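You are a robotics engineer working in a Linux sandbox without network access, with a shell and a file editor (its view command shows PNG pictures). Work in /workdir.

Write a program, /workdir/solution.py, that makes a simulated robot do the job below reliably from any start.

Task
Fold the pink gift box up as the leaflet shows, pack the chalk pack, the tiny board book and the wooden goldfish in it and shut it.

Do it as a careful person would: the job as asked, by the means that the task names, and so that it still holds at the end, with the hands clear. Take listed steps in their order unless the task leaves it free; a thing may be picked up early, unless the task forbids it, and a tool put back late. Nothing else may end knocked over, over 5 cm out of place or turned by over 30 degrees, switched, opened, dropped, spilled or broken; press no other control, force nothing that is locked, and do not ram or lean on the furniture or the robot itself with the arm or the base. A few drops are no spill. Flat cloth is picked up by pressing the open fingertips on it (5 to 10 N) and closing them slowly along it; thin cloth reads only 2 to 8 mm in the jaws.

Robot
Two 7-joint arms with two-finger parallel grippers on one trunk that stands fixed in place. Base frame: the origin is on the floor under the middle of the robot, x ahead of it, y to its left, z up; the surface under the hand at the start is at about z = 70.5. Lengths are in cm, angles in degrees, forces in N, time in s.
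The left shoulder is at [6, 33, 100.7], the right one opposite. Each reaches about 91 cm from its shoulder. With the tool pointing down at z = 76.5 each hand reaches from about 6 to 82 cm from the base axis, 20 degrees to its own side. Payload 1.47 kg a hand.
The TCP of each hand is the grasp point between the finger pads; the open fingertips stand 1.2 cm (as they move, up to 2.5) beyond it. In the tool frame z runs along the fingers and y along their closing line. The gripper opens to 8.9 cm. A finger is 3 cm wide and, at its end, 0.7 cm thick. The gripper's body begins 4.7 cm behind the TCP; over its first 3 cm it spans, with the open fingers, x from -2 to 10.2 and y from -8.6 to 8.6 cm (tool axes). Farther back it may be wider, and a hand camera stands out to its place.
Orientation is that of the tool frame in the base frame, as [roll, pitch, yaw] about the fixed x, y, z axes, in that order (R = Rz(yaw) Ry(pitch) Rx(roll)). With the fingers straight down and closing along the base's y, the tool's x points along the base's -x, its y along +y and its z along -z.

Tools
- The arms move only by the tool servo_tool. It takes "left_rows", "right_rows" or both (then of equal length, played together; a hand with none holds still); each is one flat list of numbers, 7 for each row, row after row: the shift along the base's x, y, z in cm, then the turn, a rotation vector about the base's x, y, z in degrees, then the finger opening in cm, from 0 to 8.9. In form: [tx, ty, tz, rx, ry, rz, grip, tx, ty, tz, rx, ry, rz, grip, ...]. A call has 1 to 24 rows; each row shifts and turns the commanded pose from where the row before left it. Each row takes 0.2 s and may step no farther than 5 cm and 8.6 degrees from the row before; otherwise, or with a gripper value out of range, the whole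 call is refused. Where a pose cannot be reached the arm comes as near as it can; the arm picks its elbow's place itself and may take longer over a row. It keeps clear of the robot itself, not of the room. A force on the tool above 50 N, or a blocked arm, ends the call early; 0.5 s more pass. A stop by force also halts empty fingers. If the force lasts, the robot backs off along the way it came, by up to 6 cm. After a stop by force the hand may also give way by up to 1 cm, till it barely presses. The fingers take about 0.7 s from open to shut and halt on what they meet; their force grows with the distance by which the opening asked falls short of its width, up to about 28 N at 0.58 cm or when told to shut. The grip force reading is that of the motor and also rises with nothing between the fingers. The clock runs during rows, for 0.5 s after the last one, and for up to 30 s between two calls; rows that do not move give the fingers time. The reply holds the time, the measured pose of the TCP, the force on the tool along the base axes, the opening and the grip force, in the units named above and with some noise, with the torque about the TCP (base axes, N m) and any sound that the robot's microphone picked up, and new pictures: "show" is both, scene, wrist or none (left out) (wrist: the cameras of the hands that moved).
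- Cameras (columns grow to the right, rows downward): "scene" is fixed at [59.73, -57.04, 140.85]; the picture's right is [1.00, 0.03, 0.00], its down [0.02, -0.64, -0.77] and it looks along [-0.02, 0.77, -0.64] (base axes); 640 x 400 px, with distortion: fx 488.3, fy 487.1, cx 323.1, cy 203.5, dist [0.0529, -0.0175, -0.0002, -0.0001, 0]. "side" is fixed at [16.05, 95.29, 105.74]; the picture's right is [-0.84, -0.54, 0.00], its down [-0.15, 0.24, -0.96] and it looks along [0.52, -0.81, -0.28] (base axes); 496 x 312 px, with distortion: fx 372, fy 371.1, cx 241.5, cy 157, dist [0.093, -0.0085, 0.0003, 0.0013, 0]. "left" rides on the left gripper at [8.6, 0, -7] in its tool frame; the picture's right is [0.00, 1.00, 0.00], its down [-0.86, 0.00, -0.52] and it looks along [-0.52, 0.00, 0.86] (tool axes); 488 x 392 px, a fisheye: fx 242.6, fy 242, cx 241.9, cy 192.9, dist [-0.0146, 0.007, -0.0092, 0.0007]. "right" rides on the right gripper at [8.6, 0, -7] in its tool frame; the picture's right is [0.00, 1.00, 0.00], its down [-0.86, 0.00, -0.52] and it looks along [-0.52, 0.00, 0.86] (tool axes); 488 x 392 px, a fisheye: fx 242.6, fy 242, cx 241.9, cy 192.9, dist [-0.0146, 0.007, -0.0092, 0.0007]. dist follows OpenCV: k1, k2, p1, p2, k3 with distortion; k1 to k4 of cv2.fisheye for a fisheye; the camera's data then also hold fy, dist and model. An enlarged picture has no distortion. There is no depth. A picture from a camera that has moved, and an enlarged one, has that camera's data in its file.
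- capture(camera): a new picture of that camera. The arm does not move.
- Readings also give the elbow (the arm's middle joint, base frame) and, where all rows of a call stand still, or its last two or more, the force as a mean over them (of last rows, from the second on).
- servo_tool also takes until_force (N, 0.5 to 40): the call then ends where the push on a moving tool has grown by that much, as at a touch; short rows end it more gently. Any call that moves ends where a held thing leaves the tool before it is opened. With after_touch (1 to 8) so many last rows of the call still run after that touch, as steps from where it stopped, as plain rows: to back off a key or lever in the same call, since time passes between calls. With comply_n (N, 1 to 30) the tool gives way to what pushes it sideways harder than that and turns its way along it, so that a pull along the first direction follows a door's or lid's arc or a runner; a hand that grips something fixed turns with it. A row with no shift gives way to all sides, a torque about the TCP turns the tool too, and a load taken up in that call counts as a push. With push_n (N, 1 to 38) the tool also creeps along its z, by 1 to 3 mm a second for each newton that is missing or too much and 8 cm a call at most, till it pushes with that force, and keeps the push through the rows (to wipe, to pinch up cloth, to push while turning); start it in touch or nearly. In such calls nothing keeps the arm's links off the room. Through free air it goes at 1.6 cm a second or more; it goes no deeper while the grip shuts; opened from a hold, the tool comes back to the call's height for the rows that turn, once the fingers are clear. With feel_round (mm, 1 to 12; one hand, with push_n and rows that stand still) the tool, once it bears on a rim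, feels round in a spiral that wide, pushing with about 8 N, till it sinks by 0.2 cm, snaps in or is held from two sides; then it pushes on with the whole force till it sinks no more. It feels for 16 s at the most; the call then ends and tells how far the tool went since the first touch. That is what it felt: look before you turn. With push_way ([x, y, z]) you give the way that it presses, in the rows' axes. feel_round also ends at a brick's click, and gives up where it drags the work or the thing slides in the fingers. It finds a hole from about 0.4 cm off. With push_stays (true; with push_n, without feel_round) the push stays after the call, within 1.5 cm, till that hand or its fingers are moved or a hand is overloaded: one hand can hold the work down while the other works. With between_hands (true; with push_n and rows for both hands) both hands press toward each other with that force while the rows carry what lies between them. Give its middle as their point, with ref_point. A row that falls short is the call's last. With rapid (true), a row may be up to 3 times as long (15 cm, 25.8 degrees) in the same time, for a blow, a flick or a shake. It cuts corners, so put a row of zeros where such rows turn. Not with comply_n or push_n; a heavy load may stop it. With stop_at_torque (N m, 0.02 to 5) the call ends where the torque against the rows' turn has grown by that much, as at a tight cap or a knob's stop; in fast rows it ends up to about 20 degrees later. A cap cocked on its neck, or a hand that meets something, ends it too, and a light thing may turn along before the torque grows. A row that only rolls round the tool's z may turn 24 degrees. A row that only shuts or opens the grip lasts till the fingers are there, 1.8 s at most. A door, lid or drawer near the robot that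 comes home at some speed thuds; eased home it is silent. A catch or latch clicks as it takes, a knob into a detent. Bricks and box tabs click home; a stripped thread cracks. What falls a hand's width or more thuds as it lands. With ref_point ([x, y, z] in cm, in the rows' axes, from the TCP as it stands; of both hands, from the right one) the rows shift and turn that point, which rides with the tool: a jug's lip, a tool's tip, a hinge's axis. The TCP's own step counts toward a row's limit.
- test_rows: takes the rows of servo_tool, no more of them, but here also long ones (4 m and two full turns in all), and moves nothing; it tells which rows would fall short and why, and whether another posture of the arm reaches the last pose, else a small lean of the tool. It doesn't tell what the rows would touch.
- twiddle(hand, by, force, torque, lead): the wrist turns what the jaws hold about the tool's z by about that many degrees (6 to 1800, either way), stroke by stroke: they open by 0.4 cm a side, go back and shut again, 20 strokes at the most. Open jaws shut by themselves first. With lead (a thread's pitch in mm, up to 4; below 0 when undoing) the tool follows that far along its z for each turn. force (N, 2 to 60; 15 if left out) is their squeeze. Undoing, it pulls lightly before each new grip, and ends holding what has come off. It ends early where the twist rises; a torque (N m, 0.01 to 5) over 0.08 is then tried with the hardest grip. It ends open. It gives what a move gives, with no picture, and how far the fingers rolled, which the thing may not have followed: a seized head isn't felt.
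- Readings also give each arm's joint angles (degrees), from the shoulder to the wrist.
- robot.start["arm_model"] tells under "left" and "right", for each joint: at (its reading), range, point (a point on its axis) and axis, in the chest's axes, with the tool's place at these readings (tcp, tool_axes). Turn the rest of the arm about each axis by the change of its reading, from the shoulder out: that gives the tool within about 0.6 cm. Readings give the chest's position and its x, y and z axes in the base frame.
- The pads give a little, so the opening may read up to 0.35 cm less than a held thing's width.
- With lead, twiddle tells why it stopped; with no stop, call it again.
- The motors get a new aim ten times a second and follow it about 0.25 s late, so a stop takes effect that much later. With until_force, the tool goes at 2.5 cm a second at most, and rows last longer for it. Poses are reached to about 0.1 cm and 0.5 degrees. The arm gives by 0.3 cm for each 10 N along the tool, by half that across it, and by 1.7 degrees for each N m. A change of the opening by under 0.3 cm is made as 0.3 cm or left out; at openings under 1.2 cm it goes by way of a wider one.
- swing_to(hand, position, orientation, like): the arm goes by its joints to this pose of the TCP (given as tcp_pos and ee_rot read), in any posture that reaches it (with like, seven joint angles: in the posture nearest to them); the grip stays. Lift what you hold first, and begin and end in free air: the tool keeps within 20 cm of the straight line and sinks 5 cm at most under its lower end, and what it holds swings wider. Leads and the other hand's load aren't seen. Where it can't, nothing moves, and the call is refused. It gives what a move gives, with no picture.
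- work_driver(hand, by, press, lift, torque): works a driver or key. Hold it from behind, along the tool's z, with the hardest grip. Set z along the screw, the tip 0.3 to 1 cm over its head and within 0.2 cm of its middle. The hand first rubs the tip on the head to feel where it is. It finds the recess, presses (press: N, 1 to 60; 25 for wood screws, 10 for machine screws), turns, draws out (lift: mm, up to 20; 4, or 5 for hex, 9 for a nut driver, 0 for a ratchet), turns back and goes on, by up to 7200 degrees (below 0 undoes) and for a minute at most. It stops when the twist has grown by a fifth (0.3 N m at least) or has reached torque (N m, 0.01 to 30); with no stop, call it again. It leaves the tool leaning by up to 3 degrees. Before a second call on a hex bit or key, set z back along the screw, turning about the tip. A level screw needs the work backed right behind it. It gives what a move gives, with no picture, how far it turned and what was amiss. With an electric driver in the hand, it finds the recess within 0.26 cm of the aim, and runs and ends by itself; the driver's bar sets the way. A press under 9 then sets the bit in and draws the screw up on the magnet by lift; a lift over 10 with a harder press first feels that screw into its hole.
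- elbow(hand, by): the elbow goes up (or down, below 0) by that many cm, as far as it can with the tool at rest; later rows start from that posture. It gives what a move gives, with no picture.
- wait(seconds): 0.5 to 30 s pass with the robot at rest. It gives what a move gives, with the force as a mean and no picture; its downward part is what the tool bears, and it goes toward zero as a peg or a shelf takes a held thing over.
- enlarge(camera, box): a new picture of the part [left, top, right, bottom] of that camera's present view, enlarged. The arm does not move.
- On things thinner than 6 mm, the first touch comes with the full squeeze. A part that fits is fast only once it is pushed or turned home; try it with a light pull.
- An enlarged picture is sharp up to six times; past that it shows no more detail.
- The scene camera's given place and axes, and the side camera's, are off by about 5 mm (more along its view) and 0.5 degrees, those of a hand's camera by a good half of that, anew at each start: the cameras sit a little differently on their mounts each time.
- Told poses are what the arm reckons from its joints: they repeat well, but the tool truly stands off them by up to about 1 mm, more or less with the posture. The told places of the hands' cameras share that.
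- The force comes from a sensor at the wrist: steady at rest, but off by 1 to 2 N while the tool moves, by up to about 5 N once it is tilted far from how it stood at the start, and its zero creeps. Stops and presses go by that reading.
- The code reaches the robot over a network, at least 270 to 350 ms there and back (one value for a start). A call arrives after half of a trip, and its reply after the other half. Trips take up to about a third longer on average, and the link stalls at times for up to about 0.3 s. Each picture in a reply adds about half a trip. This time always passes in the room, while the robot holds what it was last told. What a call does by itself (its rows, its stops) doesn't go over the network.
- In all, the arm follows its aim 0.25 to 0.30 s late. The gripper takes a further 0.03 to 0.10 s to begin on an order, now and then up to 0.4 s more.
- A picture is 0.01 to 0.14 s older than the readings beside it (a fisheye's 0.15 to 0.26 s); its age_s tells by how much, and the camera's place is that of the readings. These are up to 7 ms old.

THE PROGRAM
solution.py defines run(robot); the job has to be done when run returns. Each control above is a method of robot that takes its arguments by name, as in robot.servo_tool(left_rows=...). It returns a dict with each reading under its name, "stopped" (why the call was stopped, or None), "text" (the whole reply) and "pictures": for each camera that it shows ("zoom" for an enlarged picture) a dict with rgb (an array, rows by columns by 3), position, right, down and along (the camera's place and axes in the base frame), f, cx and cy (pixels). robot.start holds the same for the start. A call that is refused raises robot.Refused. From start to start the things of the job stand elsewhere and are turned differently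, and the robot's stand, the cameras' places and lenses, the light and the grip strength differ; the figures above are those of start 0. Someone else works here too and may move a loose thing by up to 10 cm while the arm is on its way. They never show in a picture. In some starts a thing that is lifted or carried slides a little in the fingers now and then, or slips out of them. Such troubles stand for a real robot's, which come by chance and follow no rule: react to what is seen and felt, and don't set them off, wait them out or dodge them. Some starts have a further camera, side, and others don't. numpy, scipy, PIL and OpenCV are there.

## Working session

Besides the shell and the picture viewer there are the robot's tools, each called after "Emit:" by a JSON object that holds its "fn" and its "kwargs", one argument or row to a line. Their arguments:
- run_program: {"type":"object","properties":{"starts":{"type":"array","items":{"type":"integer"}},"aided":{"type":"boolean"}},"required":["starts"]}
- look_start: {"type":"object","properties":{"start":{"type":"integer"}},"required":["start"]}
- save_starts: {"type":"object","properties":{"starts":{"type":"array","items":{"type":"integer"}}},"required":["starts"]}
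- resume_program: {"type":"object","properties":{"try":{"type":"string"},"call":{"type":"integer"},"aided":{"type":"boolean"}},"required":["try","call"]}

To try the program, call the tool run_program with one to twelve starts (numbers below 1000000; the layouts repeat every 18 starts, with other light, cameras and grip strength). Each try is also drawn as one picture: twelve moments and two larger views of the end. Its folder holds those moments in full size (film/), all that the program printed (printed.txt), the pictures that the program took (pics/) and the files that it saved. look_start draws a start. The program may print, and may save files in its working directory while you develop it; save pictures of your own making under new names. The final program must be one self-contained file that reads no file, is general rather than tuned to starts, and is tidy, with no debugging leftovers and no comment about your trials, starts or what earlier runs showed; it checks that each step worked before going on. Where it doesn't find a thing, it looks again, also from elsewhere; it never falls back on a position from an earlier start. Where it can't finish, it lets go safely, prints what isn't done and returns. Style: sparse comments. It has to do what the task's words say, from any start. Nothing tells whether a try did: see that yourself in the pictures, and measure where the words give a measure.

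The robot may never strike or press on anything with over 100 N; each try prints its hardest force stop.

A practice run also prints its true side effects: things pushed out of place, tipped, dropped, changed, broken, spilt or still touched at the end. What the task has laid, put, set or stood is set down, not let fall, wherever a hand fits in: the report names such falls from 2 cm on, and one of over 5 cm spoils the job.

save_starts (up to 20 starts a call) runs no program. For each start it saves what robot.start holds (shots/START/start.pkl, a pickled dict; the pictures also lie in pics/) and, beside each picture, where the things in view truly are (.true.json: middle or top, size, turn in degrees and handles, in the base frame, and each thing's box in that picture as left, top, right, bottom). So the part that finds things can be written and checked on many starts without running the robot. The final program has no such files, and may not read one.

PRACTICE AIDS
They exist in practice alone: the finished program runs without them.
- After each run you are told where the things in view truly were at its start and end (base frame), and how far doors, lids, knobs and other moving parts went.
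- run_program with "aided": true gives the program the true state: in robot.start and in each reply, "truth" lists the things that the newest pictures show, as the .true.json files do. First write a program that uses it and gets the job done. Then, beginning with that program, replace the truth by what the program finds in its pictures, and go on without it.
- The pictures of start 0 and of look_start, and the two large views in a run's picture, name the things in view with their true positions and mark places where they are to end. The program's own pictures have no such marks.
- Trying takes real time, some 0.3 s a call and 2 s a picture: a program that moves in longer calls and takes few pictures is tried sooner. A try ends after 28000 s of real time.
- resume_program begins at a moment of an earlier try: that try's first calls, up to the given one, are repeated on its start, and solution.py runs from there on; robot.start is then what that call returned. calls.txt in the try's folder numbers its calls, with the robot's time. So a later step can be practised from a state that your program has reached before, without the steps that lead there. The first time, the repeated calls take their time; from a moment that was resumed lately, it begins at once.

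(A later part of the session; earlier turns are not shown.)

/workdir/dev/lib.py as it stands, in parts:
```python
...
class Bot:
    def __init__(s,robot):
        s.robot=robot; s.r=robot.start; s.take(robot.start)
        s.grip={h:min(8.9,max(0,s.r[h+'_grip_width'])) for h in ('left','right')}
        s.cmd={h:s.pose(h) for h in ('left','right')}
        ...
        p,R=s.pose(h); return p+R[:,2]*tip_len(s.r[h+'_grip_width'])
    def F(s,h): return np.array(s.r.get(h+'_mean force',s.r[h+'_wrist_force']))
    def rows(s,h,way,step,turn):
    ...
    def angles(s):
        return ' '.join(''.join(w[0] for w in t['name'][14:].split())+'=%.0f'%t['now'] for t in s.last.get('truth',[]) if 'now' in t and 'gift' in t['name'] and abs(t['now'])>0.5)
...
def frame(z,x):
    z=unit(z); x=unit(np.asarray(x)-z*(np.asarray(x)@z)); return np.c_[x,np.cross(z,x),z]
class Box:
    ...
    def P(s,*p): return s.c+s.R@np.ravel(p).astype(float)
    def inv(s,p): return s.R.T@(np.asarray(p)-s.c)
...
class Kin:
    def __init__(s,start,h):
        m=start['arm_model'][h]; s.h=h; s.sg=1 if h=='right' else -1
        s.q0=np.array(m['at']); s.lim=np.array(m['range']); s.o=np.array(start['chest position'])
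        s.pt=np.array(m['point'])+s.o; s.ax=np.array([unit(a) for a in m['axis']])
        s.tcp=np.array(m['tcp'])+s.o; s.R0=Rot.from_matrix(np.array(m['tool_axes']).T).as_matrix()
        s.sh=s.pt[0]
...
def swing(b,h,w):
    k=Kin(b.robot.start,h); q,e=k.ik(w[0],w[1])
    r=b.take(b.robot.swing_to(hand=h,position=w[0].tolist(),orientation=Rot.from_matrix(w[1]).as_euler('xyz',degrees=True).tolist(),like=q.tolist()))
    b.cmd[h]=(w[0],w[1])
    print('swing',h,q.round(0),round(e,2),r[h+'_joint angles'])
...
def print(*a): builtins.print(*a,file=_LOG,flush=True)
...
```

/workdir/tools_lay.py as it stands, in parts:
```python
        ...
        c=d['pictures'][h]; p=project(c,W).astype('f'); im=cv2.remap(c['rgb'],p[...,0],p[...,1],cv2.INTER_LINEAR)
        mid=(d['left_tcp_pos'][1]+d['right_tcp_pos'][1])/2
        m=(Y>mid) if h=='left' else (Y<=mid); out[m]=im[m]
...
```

View /workdir/v/rect.jpg

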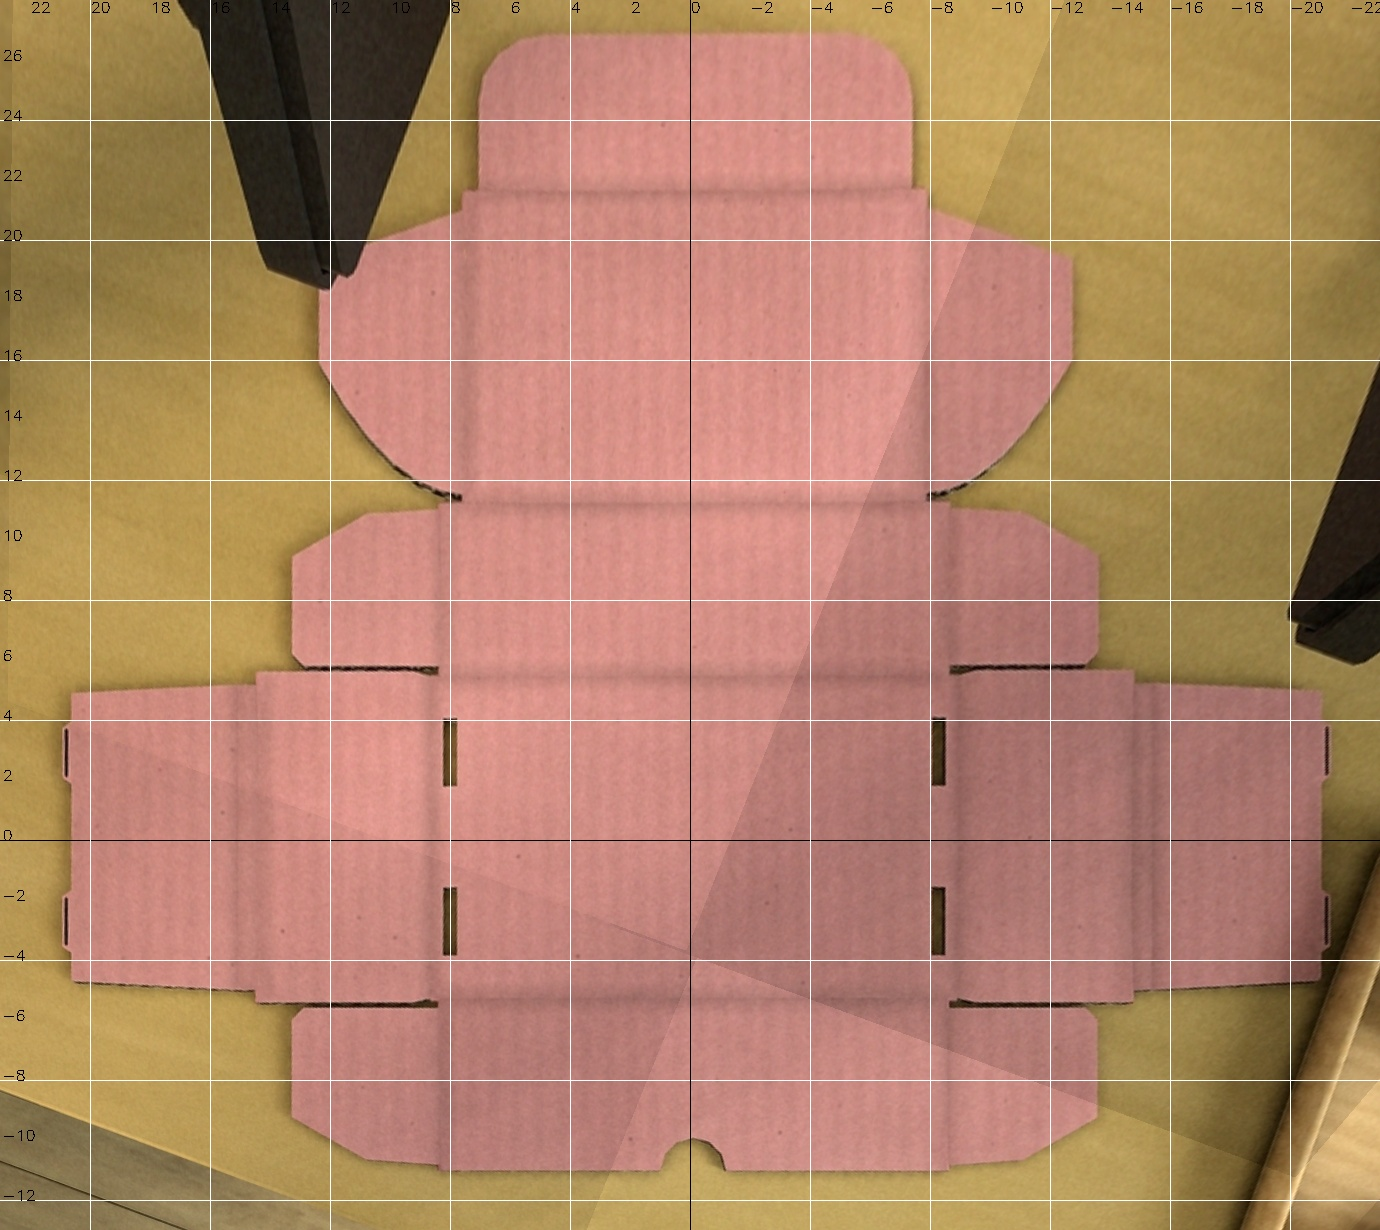

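```bash
cd /workdir; cat tools_geom.py; ls runs/002_start0/pics runs/003_start0/pics runs/004_start0/pics | head -80; cat runs/017_start11/calls.txt | tail -3; cat runs/017_start11/printed.txt | head
```

```text
import pickle, numpy as np, cv2, json, glob
from collections import defaultdict
A=defaultdict(lambda: defaultdict(list))
for s in range(18):
    T={}
    for c in ['scene','left','right','side']:
        for t in json.load(open(f'shots/{s}/pics/000_{c}.true.json'))['things']: T[t['name']]=t
    b=T['pink gift box']; c=np.array(b['centre']); 
    ax=[t for n,t in T.items() if 'right' in n and 'gift' in n]
    a=np.radians(b['yaw']+90)
    R=np.array([[np.cos(a),-np.sin(a),0],[np.sin(a),np.cos(a),0],[0,0,1]])
    for n,t in T.items():
        if 'gift box ' in n:
            for k in ['centre','pivot','top']:
                if k in t: A[n][k].append(R.T@(np.array(t[k])-c))
            if 'handles' in t: A[n]['h'].append(R.T@(np.array(t['handles'][0])-c))
for n,d in sorted(A.items()):
    print(n[14:].ljust(18),{k:np.round(np.mean(v,0),2).tolist() for k,v in d.items()},len(list(d.values())[0]))
P=pickle.load(open('runs/003_start0/P.pkl','rb'))
a=np.radians(20.3);c=np.array([57.08,28.6,70.75])
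S=30
U,V=np.meshgrid(np.arange(28,-13,-1/S),np.arange(23,-23,-1/S),indexing='ij')
W=c+U[...,None]*np.array([np.cos(a),np.sin(a),0])+V[...,None]*np.array([-np.sin(a),np.cos(a),0])
out=np.zeros(U.shape+(3,),np.uint8)
for k in ['z4','z0','z1','z2','z3']:
    p=P[k];d=W-p['position'];z=d@p['along']
    x=(p['cx']+p['f']*(d@p['right'])/z).astype(np.float32);y=(p['cy']+p['f']*(d@p['down'])/z).astype(np.float32)
    im=cv2.remap(p['rgb'],x,y,cv2.INTER_LINEAR)
    m=(x>1)&(y>1)&(x<p['rgb'].shape[1]-2)&(y<p['rgb'].shape[0]-2)
    out[m]=im[m]
out=np.clip(out[:,:,::-1]*1.8,0,255).astype(np.uint8)
for u in range(-12,28,2):
    cv2.line(out,(0,(28-u)*S),(out.shape[1],(28-u)*S),(255,255,255) if u else (0,0,0),1) if u%4==0 else None;cv2.putText(out,str(u),(2,(28-u)*S),0,0.5,(0,0,0),1)
for v in range(-22,23,2):
    cv2.line(out,((23-v)*S,0),((23-v)*S,out.shape[0]),(255,255,255) if v else (0,0,0),1) if v%4==0 else None;cv2.putText(out,str(v),((23-v)*S,12),0,0.5,(0,0,0),1)
cv2.imwrite('v/rect.jpg',out)
runs/002_start0/pics:
000_left.json
000_left.png
000_right.json
000_right.png
000_scene.json
000_scene.png
000_side.json
000_side.png
001_zoom.json
001_zoom.png
002_zoom.json
002_zoom.png
003_zoom.json
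003_zoom.png
004_left.json
004_left.png
004_scene.json
004_scene.png
005_zoom.json
005_zoom.png

runs/003_start0/pics:
000_left.json
000_left.png
000_right.json
000_right.png
000_scene.json
000_scene.png
000_side.json
000_side.png
001_left.json
001_left.png
001_scene.json
001_scene.png
002_left.json
002_left.png
002_scene.json
002_scene.png
003_zoom.json
003_zoom.png
004_zoom.json
004_zoom.png
005_zoom.json
005_zoom.png
006_zoom.json
006_zoom.png
007_zoom.json
007_zoom.png
008_left.json
008_left.png
008_scene.json
008_scene.png
009_zoom.json
009_zoom.png
010_zoom.json
010_zoom.png
011_zoom.json
011_zoom.png
012_zoom.json
012_zoom.png
013_zoom.json
013_zoom.png
014_zoom.json
014_zoom.png
015_zoom.json
015_zoom.png
016_zoom.json
016_zoom.png
017_zoom.json
017_zoom.png

runs/004_start0/pics:
000_left.json
000_left.png
000_right.json
000_right.png
000_scene.json
000_scene.png
000_side.json
117 456.0 s servo_tool
118 487.1 s wait
119 487.4 s capture
```

```bash
mkdir -p /workdir/src && cd /workdir/src && cat > a_core.py <<'E'
"""Fold the pink mailer box, pack the three toys from the tray in it and shut it."""
import cv2
import numpy as np
from scipy.spatial.transform import Rotation

TABLE = 70.5
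CARD = 0.28
HAND = {1: "left", -1: "right"}
U, V, Z = np.eye(3)
FLIP = np.diag([1.0, -1.0, 1.0])


class Failed(Exception):
    pass


# ---------------------------------------------------------------- geometry

def vec(*values):
    return np.array(values, float)


def unit(v):
    return v / np.linalg.norm(v)


def sind(a):
    return np.sin(np.radians(a))


def cosd(a):
    return np.cos(np.radians(a))


def wrap(a):
    return (a + 180) % 360 - 180


def azimuth(v):
    return np.degrees(np.arctan2(v[1], v[0]))


def heading(a):
    return vec(cosd(a), sind(a), 0)


def rot(v):
    return cv2.Rodrigues(np.radians(np.asarray(v, float)))[0]


def rotvec(R):
    return np.degrees(Rotation.from_matrix(R).as_rotvec())


def span(a, b, step):
    return np.linspace(a, b, int(np.ceil(abs(b - a) / step)) + 1)


def tool(yaw, lean=0.0, toward=0.0):
    """Fingers down, camera side at azimuth yaw, the wrist leaning toward an azimuth."""
    return rot(lean * heading(toward + 90)) @ rot(yaw * Z) @ np.diag([1.0, -1.0, -1.0])


def tilt_and_yaw(R):
    axis = np.cross(-Z, R[:, 2])
    size = np.linalg.norm(axis)
    tilt = axis / max(size, 1e-9) * np.degrees(np.arctan2(size, -R[2, 2]))
    return tilt, azimuth(rot(-tilt) @ R[:, 0])


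def tip_length(grip):
    """How far the fingertips stand beyond the TCP."""
    return np.sqrt(5.5 ** 2 - (grip / 2 - 0.9) ** 2) - 2.99


def tips_at(point, R, grip, pad=None):
    """The pose with the fingertips at a point: their middle, or the pad on the side `pad`."""
    side = 0 if pad is None else np.sign(R[:, 1] @ pad) * grip / 2
    return point - R @ vec(0, side, tip_length(grip)), R, grip


def shifted(pose, by):
    return pose[0] + by, pose[1], pose[2]


def backed(pose, by):
    return shifted(pose, -by * pose[1][:, 2])


# ---------------------------------------------------------------- the blank

def _both(half):
    return half + [(u, -v) for u, v in reversed(half) if v]


def _panels():
    """name: (parent, point on the crease, crease axis, outline); u runs to the lid, v to the left."""
    notch = [(-11.15 + 1.05 * cosd(a), 1.05 * sind(a)) for a in (90, 60, 30, 0)]
    corner = [(24.65 + 2.1 * sind(a), 5.1 + 2.1 * cosd(a)) for a in (0, 22.5, 45, 67.5, 90)]
    ear = [(5.68, 8.5), (5.68, 13.0), (6.1, 13.42), (9.38, 13.42), (10.73, 10.95), (10.93, 8.5)]
    panels = {
        "floor": (None, None, None, _both([(-5.4, 8.83), (5.4, 8.83)])),
        "front": ("floor", -5.4 * U, V, _both([(-5.4, 8.5), (-11.15, 8.5)] + notch)),
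        "back": ("floor", 5.4 * U, -V, _both([(5.4, 8.5), (11.2, 8.5)])),
        "lid": ("back", 11.2 * U, -V, _both([(11.2, 7.82), (21.55, 7.82)])),
        "flap": ("lid", 21.55 * U, -V, _both([(21.55, 7.2)] + corner)),
    }
    for s, name in HAND.items():
        for part, parent, crease, outline in (
                ("front ear", "front", 8.5, [(-u, v) for u, v in ear]),
                ("back ear", "back", 8.5, ear),
                ("wing", "lid", 7.82, [(11.35, 7.82), (11.6, 8.8), (12.3, 9.85), (13.9, 11.35), (15.9, 12.55),
                                       (19.38, 12.55), (20.97, 7.82)]),
                ("outer", "floor", 8.83, [(-5.53, 8.83), (-5.53, 14.65), (5.53, 14.65), (5.53, 8.83)]),
                ("top", name + " outer", 14.65, [(-5.15, 14.65), (-5.15, 15.31), (5.15, 15.31), (5.15, 14.65)]),
                ("inner", name + " top", 15.31, [(-5.15, 15.31), (-4.85, 20.82), (4.85, 20.82), (5.15, 15.31)])):
            panels[name + " " + part] = (parent, s * crease * V, s * U, [(u, s * v) for u, v in outline])
    return panels


PANELS = _panels()


def panel_frame(name, angles):
    """Turn and shift that take the flat blank's (u, v, 0) to this panel's middle plane in the box frame."""
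    parent, point, axis, _ = PANELS[name]
    if parent is None:
        return np.eye(3), CARD / 2 * Z
    R, t = panel_frame(parent, angles)
    if not angles.get(name):
        return R, t
    Q = rot(axis * angles[name])
    return R @ Q, t + R @ (point - Q @ point)


def outside_at(name, angles, u, v):
    """A point on a panel's outer face, and the panel's axes."""
    R, t = panel_frame(name, angles)
    return t + R @ vec(u, v, -CARD / 2), R


class Box:
    def __init__(self, x, y, yaw):
        self.place = vec(x, y, yaw)
        self.angles = dict.fromkeys(PANELS, 0.0)

    @property
    def centre(self):
        return vec(*self.place[:2], TABLE)

    @property
    def axes(self):
        return rot(self.place[2] * Z)

    def point(self, p):
        return self.centre + np.asarray(p) @ self.axes.T

    def world(self, way, side=1):
        """Poses planned in the box frame for its left side, in the base frame for the given side."""
        M = np.eye(3) if side > 0 else FLIP
        return [(self.point(M @ p), self.axes @ M @ R @ M, g) for p, R, g in way]


# ---------------------------------------------------------------- the arms

class Arm:
    def __init__(self, start, name):
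        model, chest = start["arm_model"][name], vec(*start["chest position"])
        self.sign = 1 if name == "right" else -1
        self.at, self.limits = np.array(model["at"]), np.array(model["range"])
        self.points = np.array(model["point"]) + chest
        self.axes = np.array([unit(vec(*a)) for a in model["axis"]])
        self.tcp = np.array(model["tcp"]) + chest
        self.R = Rotation.from_matrix(np.array(model["tool_axes"]).T).as_matrix()
        self.shoulder = self.points[0]

    def twist(self, p, R):
        """The camera side's azimuth, counted from the direction in which the arm stretches."""
        return wrap(tilt_and_yaw(R)[1] - azimuth(p - self.shoulder))

    def forward(self, q):
        R, t, points, axes = np.eye(3), np.zeros(3), [], []
        for p, a, turn in zip(self.points, self.axes, q - self.at):
            points.append(R @ p + t)
            axes.append(R @ a)
            Q = rot(a * turn)
            t, R = t + R @ (p - Q @ p), R @ Q
        return R @ self.tcp + t, R @ self.R, np.array(points), np.array(axes)

    def solve(self, p, R):
        """Joint angles with the elbow up for a pose, and by how much they miss it."""
        q = vec(self.sign * azimuth(p - self.shoulder), 25, 0, 100, 0, 50, -self.sign * self.twist(p, R))
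        for i in range(60):
            x, Q, points, axes = self.forward(q)
            miss = np.r_[(p - x) / 30, np.radians(rotvec(R @ Q.T))]
            J = np.r_[np.cross(axes, x - points).T / 30, axes.T]
            inverse = J.T @ np.linalg.inv(J @ J.T + (1e-4 + 0.02 * miss @ miss) * np.eye(6))
            ease = np.zeros(7)
            ease[2] = -np.radians(q[2]) * 0.5 * (i < 45)
            step = np.degrees(inverse @ (miss - J @ ease) + ease)
            step *= min(1, 15 / max(np.abs(step).max(), 1e-9))
            q = np.clip(q + step, self.limits[:, 0] + 1, self.limits[:, 1] - 1)
            if np.abs(step).max() < 0.02:
                break
        return q, 30 * np.linalg.norm(miss)


class Robot:
    """Keeps the commanded pose of each hand and moves the hands through lists of (TCP, axes, opening)."""

    def __init__(self, robot):
        self.api, self.reading = robot, robot.start
        self.arms = {s: Arm(robot.start, name) for s, name in HAND.items()}
        self.aim = {s: self.pose(s) for s in HAND}

    def call(self, control, **arguments):
        reply = getattr(self.api, control)(**arguments)
        if "left_tcp_pos" in reply:
            self.reading = reply
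        return reply

    def pose(self, s):
        r, name = self.reading, HAND[s]
        R = Rotation.from_euler("xyz", r[name + "_ee_rot"], degrees=True).as_matrix()
        return vec(*r[name + "_tcp_pos"]), R, float(np.clip(r[name + "_grip_width"], 0, 8.9))

    def tips(self, s):
        p, R, grip = self.pose(s)
        return p + R[:, 2] * tip_length(grip)

    def force(self, s):
        return vec(*self.reading.get(HAND[s] + "_mean force", self.reading[HAND[s] + "_wrist_force"]))

    def move(self, s, way, step=3.0, turn=7.0, rest=0, **options):
        """Returns why the move was stopped, or None."""
        poses = [self.aim[s]]
        for p1, R1, g1 in way:
            p, R, g = poses[-1]
            spin = rotvec(R1 @ R.T)
            n = max(1, int(np.ceil(max(np.linalg.norm(p1 - p) / step, np.linalg.norm(spin) / turn) - 1e-6)))
            poses += [(p + (p1 - p) * f, rot(spin * f) @ R, g + (g1 - g) * f) for f in np.arange(1, n + 1) / n]
        poses += poses[-1:] * rest
        for i in range(0, len(poses) - 1, 24):
            part = poses[i:i + 25]
            rows = [[*(b[0] - a[0]), *rotvec(b[1] @ a[1].T), b[2]] for a, b in zip(part, part[1:])]
            reply = self.call("servo_tool", **{HAND[s] + "_rows": np.ravel(rows).round(5).tolist()}, **options)
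            self.aim[s] = part[-1]
            if reply["stopped"]:
                self.aim[s] = self.pose(s)[:2] + part[-1][2:]
                return reply["stopped"]
        return None

    def stay(self, s, rows, **options):
        return self.move(s, [self.aim[s]], rest=rows - 1, **options)

    def settle(self, s):
        """In free air the hand is where it is told to be."""
        self.stay(s, 2)
        self.aim[s] = self.pose(s)[:2] + self.aim[s][2:]

    def swing(self, s, pose):
        p, R, _ = pose
        self.call("swing_to", hand=HAND[s], position=p.tolist(), like=self.arms[s].solve(p, R)[0].tolist(),
                  orientation=Rotation.from_matrix(R).as_euler("xyz", degrees=True).tolist())
        self.aim[s] = (p, R, self.aim[s][2])

    def glide(self, s, pose):
        """A straight move in free air that turns the wrist the way round in which it has room."""
        arm, (p0, R0, g0), (p1, R1, g1) = self.arms[s], self.aim[s], pose
        tilt0, tilt1 = tilt_and_yaw(R0)[0], tilt_and_yaw(R1)[0]
        twist0, twist1 = arm.twist(p0, R0), arm.twist(p1, R1)
        n = int(max(np.linalg.norm(p1 - p0) / 3.5, (np.linalg.norm(tilt1 - tilt0) + abs(twist1 - twist0)) / 7)) + 1
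        way = []
        for f in np.arange(1, n + 1) / n:
            p = p0 + (p1 - p0) * f
            yaw = azimuth(p - arm.shoulder) + twist0 + (twist1 - twist0) * f
            way.append((p, rot(tilt0 + (tilt1 - tilt0) * f) @ tool(yaw), g0 + (g1 - g0) * f))
        return self.move(s, way, step=4.5, turn=8.4)
E
cat > c_ways.py <<'E'


# ---------------------------------------------------------------- ways of the fingertips (box frame, left side)

HOLDING = tool(-90, 50, 90)


def holder_pose(u, v):
    """Shut fingers, leaning out to the side, whose lower corner stands on the card at (u, v)."""
    return tips_at(vec(u, v, CARD + 0.4) + HOLDING @ vec(1.2, 0, 0.4), HOLDING, 0.0)


def pad_behind(edge, along, normal, R, grip, depth):
    """A pad behind a panel's edge, with the fingertip `depth` past that edge."""
    if R[:, 2] @ normal < 0:
        return tips_at(edge + depth * R[:, 2], R, grip, -normal)
    return tips_at(edge - depth * along - 1.2 * abs(R[:, 0] @ normal) * normal, R, grip, along * along[2] * -1e-3 - normal)


def front_way(a):
    edge, axes = outside_at("front", {"front": a}, -11.15, 4.5)
    R = rot(-np.interp(a, [0, 90], [45, 0]) * V) @ rot(-np.interp(a, [0, 60], [0, 20]) * U) @ tool(90)
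    depth = np.interp(a, [0, 90], [2.0, 1.3])
    return pad_behind(edge, -axes[:, 0], axes[:, 2], R, 3.5, depth)
E
python3 - <<'E'
import numpy as np
for w in (0,2.5,5,8.9):
    q=np.arccos((w/2+2.6-3.5)/5.5); print(5.91+5.5*np.sin(q)+6.1-15.0, np.sqrt(5.5**2-(w/2-.9)**2)-2.99)
E
```

```text
2.435863986500216 2.4358639865002143
2.498852339059596 2.498852339059596
2.2721288467691494 2.2721288467691476
1.2108927622589931 1.2108927622589931
```

```bash
cd /workdir/src && cat > c_ways.py <<'E'


# ---------------------------------------------------------------- ways of the fingertips (box frame, left side)

HOLDING = tool(-90, 50, 90)
FINGERTIPS = np.array([(x * a, y * b, z) for a in (1, -1) for b in (1, -1) for x, y, z in (
    (1.2, 0.65, 0), (1.48, 0.65, -0.12), (1.6, 0.65, -0.4), (0.7, 1.3, -1.0))])


def holder_pose(u, v):
    """Shut fingers, leaning out to the side, whose lower corner stands on the card at (u, v)."""
    return tips_at(vec(u, v, CARD + 0.4) + HOLDING @ vec(1.2, 0, 0.4), HOLDING, 0.0)


def poke(point, normal, R):
    """Shut fingers that touch a face at this point."""
    return tips_at(point - normal * np.max(FINGERTIPS @ R.T @ normal), R, 0.0)


def pad_behind(edge, along, normal, R, grip, depth, outward):
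    """The outer pad behind a panel's edge, with the fingertip `depth` past that edge."""
    if R[:, 2] @ normal < 0:
        return tips_at(edge + depth * R[:, 2], R, grip, outward)
    return tips_at(edge - depth * along - 1.3 * abs(R[:, 0] @ normal) * normal, R, grip, outward)


def front_way(a):
    edge, axes = outside_at("front", {"front": a}, -11.15, 4.5)
    R = rot(-np.interp(a, [0, 90], [45, 0]) * V) @ rot(-np.interp(a, [0, 60], [0, 15]) * U) @ tool(90)
    return pad_behind(edge, -axes[:, 0], axes[:, 2], R, 3.5, np.interp(a, [0, 90], [2.0, 1.3]), -U)


def back_lift_way(a, past):
    """A pad on the left wing's front edge, `past` cm into it."""
    out = vec(0.948, 0.317, 0)
    point, axes = outside_at("left wing", {"back": a}, *(vec(20.2, 10.2, 0) - past * out)[:2])
    facing = np.degrees(np.arctan(0.334 * cosd(a)))
    return tips_at(point + 0.06 * Z, tool(facing + 90, 5, facing), 5.5, U)


def back_way(a):
    edge, axes = outside_at("flap", {"back": a}, 26.75, 0)
    return pad_behind(edge, axes[:, 0], axes[:, 2], tool(90), 5.5, 2.0, U)


def ear_way(wall, wall_angle, b):
    ear, front = "left " + wall + " ear", wall == "front"
    point, axes = outside_at(ear, {wall: wall_angle, ear: b}, -8.2 if front else 8.1, 11.9)
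    if front:
        R = tool(90, 10, 90)
    else:
        toward = np.interp(b, [0, 90, 150], [70, 135, 145])
        R = tool(toward - 180, np.interp(b, [0, 90], [50, 40]), toward)
    return poke(point, axes[:, 2], R)


def side_tool(out, forward):
    return rot(-out * U) @ rot(-forward * V) @ tool(0)


def side_lift_way(a, past):
    point, _ = outside_at("left inner", {"left outer": a}, 0, 20.82 - past)
    R = side_tool(np.interp(a, [10, 40, 90], [5, 20, 0]), np.interp(a, [40, 90], [0, 15]))
    return tips_at(point + 0.06 * Z, R, 5.5, V)


def bent(b):
    return {"left outer": 90, "left top": min(b, 90), "left inner": max(b - 90, 0)}


def side_roll_way(b):
    edge, axes = outside_at("left inner", bent(b), 0, 20.82)
    grip = np.interp(b, [0, 30, 80], [5.5, 5.5, 2.2])
    return pad_behind(edge, axes[:, 1], axes[:, 2], side_tool(0, 15), grip, 1.3, V)


def side_fork_way(b):
    """The inner finger presses the inner wall down while the outer one backs the outer wall."""
    point, axes = outside_at("left inner", bent(b), 0, 15.31 + np.interp(b, [90, 180], [3.9, 4.4]))
    R = side_tool(0, np.interp(b, [90, 150], [15, 22]))
    point = point - 1.3 * abs(R[:, 0] @ axes[:, 2]) * axes[:, 2]
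    return tips_at(point, R, np.interp(b, [90, 150, 180], [9.4, 9.1, 8.97]) - point[1], -V)
E
cat > ../chk.py <<'E'
import sys,glob
exec(open('src/a_core.py').read()); exec(open('src/c_ways.py').read())
def blk(x0,x1,y0,y1,z0,z1,d=.35):
    g=np.array(np.meshgrid(span(x0,x1,d),span(y0,y1,d),span(z0,z1,d))).reshape(3,-1).T
    m=(g==[x0,y0,z0]).any(1)|(g==[x1,y1,z1]).any(1); return g[m]
def quad(a,b,c,d,n=10):
    s,t=np.meshgrid(np.linspace(0,1,n),np.linspace(0,1,n)); s=s.reshape(-1,1);t=t.reshape(-1,1)
    return (1-s)*(1-t)*np.array(a)+s*(1-t)*np.array(b)+s*t*np.array(c)+(1-s)*t*np.array(d)
def hand(g):
    t=tip_length(g); h=g/2; P={}
    pl=blk(-1.6,1.6,h,h+.65,t-4.1,t,.3); pl=pl[~((abs(pl[:,0])>1.45)&(pl[:,2]>t-.15))]
    f=np.r_[pl,blk(-.8,.8,h+.65,h+1.33,t-4.1,t-.9)]
    P['f+']=f; P['f-']=f*[1,-1,1]
    yk=h+5.1-1.0*(g/8.9)**1.5; zk=-4.4-2.6*(g/8.9)**1.7
    L=np.r_[tuple(np.r_[quad((x,h+.1,t-4.1),(x,h+1.5,t-4.2),(x*.6,yk,zk),(x,.8,-4.7)),quad((x*.6,yk,zk),(x*.6,yk,zk-1),(x*.6,4.8,-9.5),(x*.6,4.8,-4.7),7)] for x in(-1.4,1.4))]
    P['link']=np.r_[L,L*[1,-1,1]]
    B=blk(-1,1,-1,1,0,1,.08); P['body']=np.c_[B[:,0]*(2.2+1.5*np.minimum(1,B[:,2]*1.3)),B[:,1]*(5-B[:,2]),-4.7-10.3*B[:,2]]
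    P['blackbox']=blk(-5.7,-3.3,-1.7,1.7,-12,-8,.5)
    P['cam']=np.r_[tuple(quad((9,y,-6.3),(10.4,y,-8.7),(8.4,y,-10),(7,y,-7.7),6) for y in np.linspace(-2,2,7))+(quad((3.3,-.7,-12.3),(3.3,.7,-12.3),(7.7,.7,-9),(7.7,-.7,-9),8),)]
    a,z=np.meshgrid(np.arange(0,360,12),np.arange(-29,-15,1.)); P['wrist']=np.c_[4.5*cosd(a.ravel()),4.5*sind(a.ravel()),z.ravel()]
    return P
def hand_pts(pose): return {k:pose[0]+v@pose[1].T for k,v in hand(pose[2]).items()}
def dist(pts,name,ang):
    R,t=panel_frame(name,ang); q=(pts-t)@R; O=np.array(PANELS[name][3],float); A=O;Bq=np.roll(O,-1,0); e=Bq-A
    d=q[:,None,:2]-A; s=np.clip((d*e).sum(2)/(e*e).sum(1),0,1); dd=np.linalg.norm(d-s[...,None]*e,axis=2).min(1)
    cr=((A[:,1]>q[:,None,1])!=(Bq[:,1]>q[:,None,1]))&(q[:,None,0]<e[:,0]*(q[:,None,1]-A[:,1])/(e[:,1]+1e-12)+A[:,0])
    dd[cr.sum(1)%2==1]=0
    return np.hypot(dd,np.maximum(abs(q[:,2])-CARD/2,0)).min()
def mirror(p): return (FLIP@p[0],FLIP@p[1]@FLIP,p[2])
from scipy.spatial import cKDTree
def check(tag,steps,other=None,work=(),lim=1.0,edge=-6.5,owork=('floor',)):
    out={}
    def put(k,d,i):
        if k not in out or d<out[k][0]: out[k]=(d,i)
    O=hand_pts(other) if other is not None else {}
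    T=cKDTree(np.concatenate(list(O.values()))) if O else None
    for i,pose,ang in steps:
        H=hand_pts(pose)
        for k,p in H.items():
            for n in PANELS:
                if not(k[0]=='f' and n in work): put(k+'/'+n,dist(p,n,ang),i)
            on=p[:,0]>edge
            if on.any(): put(k+'/table',p[on,2].min(),i)
            if T: put('HANDS',T.query(p)[0].min()-2,i)
        for k,p in O.items():
            for n in PANELS:
                if not(k[0]=='f' and n in owork): put('other '+k+'/'+n,dist(p,n,ang),i)
    print(tag,'| hands %.1f@%s'%(out['HANDS'][0]+2,out['HANDS'][1]) if O else '','|','; '.join('%s %.1f@%s'%(k,d,i) for k,(d,i) in sorted(out.items(),key=lambda kv:kv[1][0]) if d<lim and k!='HANDS'))
E
cd ..; cat > c1.py <<'E'
exec(open('chk.py').read())
H=lambda u,v: mirror(holder_pose(u,v))
check('front',[(a,front_way(a),{'front':min(a,137)}) for a in range(0,145,12)],H(3.8,1),['front'])
check('backlift',[(a,back_lift_way(a,0),{'front':80,'back':a}) for a in range(0,91,15)],H(-.5,2),['left wing'])
check('back',[(a,back_way(a),{'front':80,'back':a}) for a in (45,70,90,110,125,137,145)],H(0,17.5),['flap'],owork=('right inner',))
for w in (76,86):
  A={'front':w,'back':w}
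  check('bear',[(a,ear_way('back',w,a),{**A,'left back ear':a}) for a in range(-15,156,17)],H(-.5,4),['left back ear'])
  A['left back ear']=88
  check('fear',[(a,ear_way('front',w,a),{**A,'left front ear':a}) for a in range(-15,156,17)],H(-.5,4),['left front ear'])
  A['left front ear']=88; A['left back ear']=88
  check('slift',[(a,side_lift_way(a,0),{**A,'left outer':a}) for a in range(0,91,15)],H(-.5,4),['left inner'])
  check('roll',[(a,side_roll_way(a),{**A,**bent(a)}) for a in range(0,91,15)],H(-.5,4),['left inner'])
  check('fork',[(a,side_fork_way(a),{**A,**bent(a)}) for a in range(90,181,15)],H(-.5,4),['left inner','left outer','left top','left front ear','left back ear'])
E
python3 c1.py
```

```text
front | hands 2.6@144 | other body/front 0.1@144; other link/front 0.7@132; other f+/back 1.0@0
backlift | hands 10.2@75 | f+/table 0.0@0; f-/lid 0.3@0; other body/front 0.5@0; other link/front 0.5@0; f-/table 0.5@0; other body/right front ear 0.6@0; other link/back 0.7@90; other link/lid 0.7@90; other link/right wing 0.7@90; other body/back 0.8@90; other body/lid 0.8@90; f+/lid 0.8@90; other body/right back ear 0.8@90; other body/right wing 0.9@90
back | hands 16.2@125 | 
bear | hands 7.6@155 | other body/right front ear 0.8@-15; cam/left wing 0.8@-15; other link/right front ear 0.9@-15; other link/front 0.9@-15
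fear | hands 6.0@155 | other body/right front ear 0.8@-15; other link/right front ear 0.9@-15; other link/front 0.9@-15
slift | hands 4.7@90 | f-/table 0.0@0; f+/left top 0.3@0; f+/left outer 0.3@0; f+/table 0.5@0; other body/right front ear 0.8@0; other link/right front ear 0.9@0; other link/front 0.9@0
roll | hands 0.6@90 | other body/right front ear 0.8@0; other link/right front ear 0.9@0; other link/front 0.9@0
fork | hands 3.4@105 | link/left outer 0.1@165; link/left inner 0.1@180; link/left top 0.2@165; link/left front ear 0.3@180; other body/right front ear 0.8@90; f+/floor 0.8@180; f-/floor 0.8@180; other link/right front ear 0.9@90; other link/front 0.9@90
bear | hands 7.4@155 | other link/right front ear 0.0@-15; other body/right front ear 0.0@-15; other body/front 0.2@-15; other link/front 0.2@-15
fear | hands 6.1@155 | other link/right front ear 0.0@-15; other body/right front ear 0.0@-15; other body/front 0.2@-15; other link/front 0.2@-15
slift | hands 4.7@90 | f-/table 0.0@0; other link/right front ear 0.0@0; other body/right front ear 0.0@0; other body/front 0.2@0; other link/front 0.2@0; f+/left top 0.3@0; f+/left outer 0.3@0; f+/table 0.5@0
roll | hands 0.6@90 | cam/flap 0.0@0; other link/right front ear 0.0@0; other body/right front ear 0.0@0; other body/front 0.2@0; other link/front 0.2@0
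fork | hands 3.4@105 | cam/flap 0.0@90; other link/right front ear 0.0@90; other body/right front ear 0.0@90; link/left outer 0.1@165; link/left inner 0.1@180; other body/front 0.2@90; link/left top 0.2@165; other link/front 0.2@90; cam/lid 0.2@105; link/left front ear 0.3@180; cam/left wing 0.5@120; f+/floor 0.8@180; f-/floor 0.8@180
```

```bash
cd /workdir && python3 - <<'E'
s=open('src/c_ways.py').read()
s=s.replace('''HOLDING = tool(-90, 50, 90)
''','')
s=s.replace('''def holder_pose(u, v):
    """Shut fingers, leaning out to the side, whose lower corner stands on the card at (u, v)."""
    return tips_at(vec(u, v, CARD + 0.4) + HOLDING @ vec(1.2, 0, 0.4), HOLDING, 0.0)
''','''def holder_pose(u, v, camera):
    """Shut fingers, leaning out to the side, that stand on the card at (u, v)."""
    return tips_at(vec(u, v - 0.5, CARD + 0.42), tool(camera, 40, 90), 0.0)
''')
s=s.replace("np.interp(a, [40, 90], [0, 15]))","np.interp(a, [40, 90], [0, 22]))")
s=s.replace("side_tool(0, 15), grip","side_tool(0, 22), grip").replace("np.interp(b, [0, 30, 80], [5.5, 5.5, 2.2])","np.interp(b, [0, 60], [5.5, 2.2])")
s=s.replace("R = side_tool(0, np.interp(b, [90, 150], [15, 22]))","R = side_tool(0, 22)")
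open('src/c_ways.py','w').write(s)
s=open('c1.py').read()
s=s.replace("H=lambda u,v: mirror(holder_pose(u,v))","H=lambda u,v,c=180: mirror(holder_pose(u,v,c))").replace("H(3.8,1)","H(2.8,1.5,0)").replace("H(-.5,","H(-1.2,")
open('c1.py','w').write(s)
E
python3 c1.py
```

```text
front | hands 3.9@144 | 
backlift | hands 12.2@75 | f+/table 0.0@0; f-/lid 0.3@0; f-/table 0.5@0; other blackbox/right wing 0.8@90; other blackbox/lid 0.8@90; f+/lid 0.8@90
back | hands 17.7@137 | 
bear | hands 7.5@155 | cam/left wing 0.8@-15
fear | hands 7.8@155 | 
slift | hands 7.1@90 | f-/table 0.0@0; f+/left top 0.3@0; f+/left outer 0.3@0; f+/table 0.5@0
roll | hands 3.2@90 | 
fork | hands 4.3@120 | link/left outer 0.1@165; link/left inner 0.1@180; link/left top 0.2@165; link/left front ear 0.3@180; f+/floor 0.8@180; f-/floor 0.8@180
bear | hands 7.5@155 | 
fear | hands 7.7@155 | 
slift | hands 7.1@90 | f-/table 0.0@0; f+/left top 0.3@0; f+/left outer 0.3@0; f+/table 0.5@0
roll | hands 3.2@90 | 
fork | hands 4.3@120 | link/left outer 0.1@165; link/left inner 0.1@180; link/left top 0.2@165; link/left front ear 0.3@180; f+/floor 0.8@180; f-/floor 0.8@180; cam/lid 0.9@180; cam/left wing 0.9@180; cam/flap 0.9@165
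```

```bash
cd /workdir && cat > c2.py <<'E'
exec(open('chk.py').read())
import pickle
st=pickle.load(open('shots/2/start.pkl','rb')); A={s:Arm(st,n) for s,n in HAND.items()}
np.set_printoptions(precision=0,suppress=True)
for x,y in((41.5,14),(41.5,22),(47,34),(56.5,26),(56.5,34)):
    B=Box(x,y,0); print(x,y)
    for tag,s,p in (('front0',1,front_way(0)),('front45',1,front_way(45)),('backlift',1,back_lift_way(0,-.8)),('hold1',-1,holder_pose(2.8,1.5,0)),('hold2',-1,holder_pose(-1.2,4,180)),('rlift',-1,side_lift_way(0,0)),('rfork',-1,side_fork_way(180)),('rear',-1,ear_way('back',80,0))):
        w=B.world([p],s)[0]; q,e=A[s].solve(w[0],w[1]); P=A[s].forward(q)[2]
        print('  ',tag,q,'%.1f'%e,'elbow',P[3],'wrist',P[5],'d %.1f'%np.linalg.norm(P[5]-P[0]))
E
python3 c2.py
```

```text
41.5 14
   front0 [  49.   -2.   -7.  168. -122.   32.  174.] 40.5 elbow [  9.  30. 130.] wrist [21. 20. 99.] d 19.9
   front45 [ 28.   3.   0. 179.   1. -27. 115.] 0.0 elbow [ 12.  30. 130.] wrist [18. 27. 95.] d 14.6
   backlift [  9.  38.   0. 105.   3.  42. 115.] 0.0 elbow [ 28.  29. 121.] wrist [55. 25. 98.] d 49.2
   hold1 [ 45.  37.   0. 113.  91.  27. -39.] 0.0 elbow [ 22. -18. 121.] wrist [38. -1. 95.] d 46.1
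   hold2 [  -7.   53.   41.  127.  -51.   -8. -112.] 0.0 elbow [ 32. -33. 115.] wrist [ 37. -12.  87.] d 39.9
   rlift [ 39.  23.   0. 134.  11.  20.  28.] 0.0 elbow [ 19. -23. 126.] wrist [ 35. -10.  97.] d 37.0
   rfork [ 50.  27.  -0. 125. -53.  21.  99.] 0.0 elbow [ 18. -19. 124.] wrist [32. -2. 98.] d 40.8
   rear [  22.   40.    0.  109.   67.   56. -140.] 0.0 elbow [ 27. -25. 120.] wrist [ 50. -16.  95.] d 47.7
41.5 22
   front0 [ 38.  61.   0. 175.  26. -94. 121.] 0.0 elbow [ 28.  16. 111.] wrist [ 9. 30. 85.] d 16.3
   front45 [ 99. -22. -85. 180.  32. -29.  65.] 2.0 elbow [ 13.  43. 128.] wrist [18. 28. 97.] d 13.9
   backlift [  1.  37.   0. 106.   2.  42. 107.] 0.0 elbow [ 28.  33. 121.] wrist [55. 32. 98.] d 48.6
   hold1 [ 51.  45.   0. 100.  86.  24. -27.] 0.0 elbow [ 21. -14. 118.] wrist [38.  6. 94.] d 50.8
   hold2 [   8.   54.   40.  119.  -24.   -7. -128.] 0.0 elbow [ 31. -26. 115.] wrist [36. -4. 88.] d 43.7
   rlift [ 45.  29.   0. 122.   8.  25.  38.] 0.0 elbow [ 19. -20. 124.] wrist [36. -3. 97.] d 42.2
   rfork [ 57.  35.  -0. 111. -42.  28.  93.] 0.0 elbow [ 18. -15. 122.] wrist [32.  6. 97.] d 46.8
   rear [  30.   44.    0.  101.   71.   53. -135.] 0.0 elbow [ 27. -21. 118.] wrist [50. -8. 95.] d 50.7
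47 34
   front0 [-23.  51.   0. 171. -16. -85.  74.] 0.0 elbow [ 30.  43. 115.] wrist [14. 36. 84.] d 18.6
   front45 [ -8.   1.   0. 159.  95.  14. -12.] 0.0 elbow [ 12.  34. 130.] wrist [ 30.  36. 100.] d 24.6
   backlift [-10.  47.   0.  87.   1.  51.  98.] 0.0 elbow [ 31.  38. 117.] wrist [60. 43. 98.] d 55.1
   hold1 [53. 66.  0. 64. 57. 28.  6.] 0.0 elbow [ 23. -10. 108.] wrist [42. 15. 91.] d 60.8
   hold2 [  43.   59.   18.   82.   47.   14. -174.] 0.7 elbow [ 25. -13. 112.] wrist [38. 13. 92.] d 56.6
   rlift [49. 48.  0. 89.  5. 40. 45.] 0.0 elbow [ 23. -14. 117.] wrist [42.  8. 97.] d 54.6
   rfork [ 60.  57.  -0.  72. -28.  43.  79.] 0.0 elbow [ 20.  -9. 112.] wrist [36. 18. 97.] d 59.1
   rear [  36.   63.    0.   67.   64.   55. -116.] 0.0 elbow [ 29. -16. 109.] wrist [54.  2. 93.] d 60.2
56.5 26
   front0 [  7.  43.  -0. 160.   5. -68.  93.] 0.0 elbow [ 30.  30. 119.] wrist [23. 31. 84.] d 24.2
   front45 [  9.  13.   0. 144.  95.   8.   3.] 0.0 elbow [ 18.  31. 128.] wrist [ 38.  28. 100.] d 32.5
   backlift [ -3.  70.   0.  46.   1.  69. 105.] 0.0 elbow [ 35.  34. 106.] wrist [70. 36. 98.] d 63.6
   hold1 [42. 68.  0. 59. 54. 36.  1.] 0.0 elbow [ 28. -14. 107.] wrist [52.  7. 92.] d 61.7
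   hold2 [  26.   61.   25.   81.   33.   20. -174.] 0.7 elbow [ 30. -19. 111.] wrist [48.  5. 92.] d 56.9
   rlift [38. 50.  0. 84.  6. 43. 34.] 0.0 elbow [ 26. -17. 115.] wrist [50.  1. 97.] d 56.1
   rfork [ 49.  55.  -0.  77. -28.  37.  70.] 0.0 elbow [ 24. -13. 113.] wrist [44. 10. 96.] d 57.8
   rear [  25.   77.    0.   41.   55.   69. -110.] 0.0 elbow [ 33. -21. 102.] wrist [64. -6. 92.] d 64.0
56.5 34
   front0 [-15.  42.   0. 159. -12. -66.  84.] 0.0 elbow [ 29.  39. 119.] wrist [23. 38. 84.] d 24.5
   front45 [ -5.  13.   0. 144.  83.  13.   2.] 0.0 elbow [ 18.  34. 128.] wrist [ 38.  36. 100.] d 32.3
   backlift [-9. 75.  0. 36.  1. 74. 99.] 0.0 elbow [ 35.  38. 103.] wrist [70. 43. 98.] d 64.4
   hold1 [42. 93. 20. 16. 15. 46. 28.] 1.7 elbow [ 26. -12.  94.] wrist [51. 12. 90.] d 64.8
   hold2 [  47.   71.    0.   55.   52.   33. -172.] 0.0 elbow [ 26. -11. 105.] wrist [48. 12. 91.] d 62.3
   rlift [43. 62.  0. 62.  5. 53. 40.] 0.0 elbow [ 27. -14. 110.] wrist [51.  9. 97.] d 61.2
   rfork [ 54.  73.  -0.  43. -22.  53.  66.] 0.0 elbow [ 23.  -9. 104.] wrist [43. 19. 96.] d 63.9
   rear [ 27.  92.  28.  17.  22.  67. -94.] 2.8 elbow [ 31. -18.  95.] wrist [61. -1. 91.] d 64.8
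```

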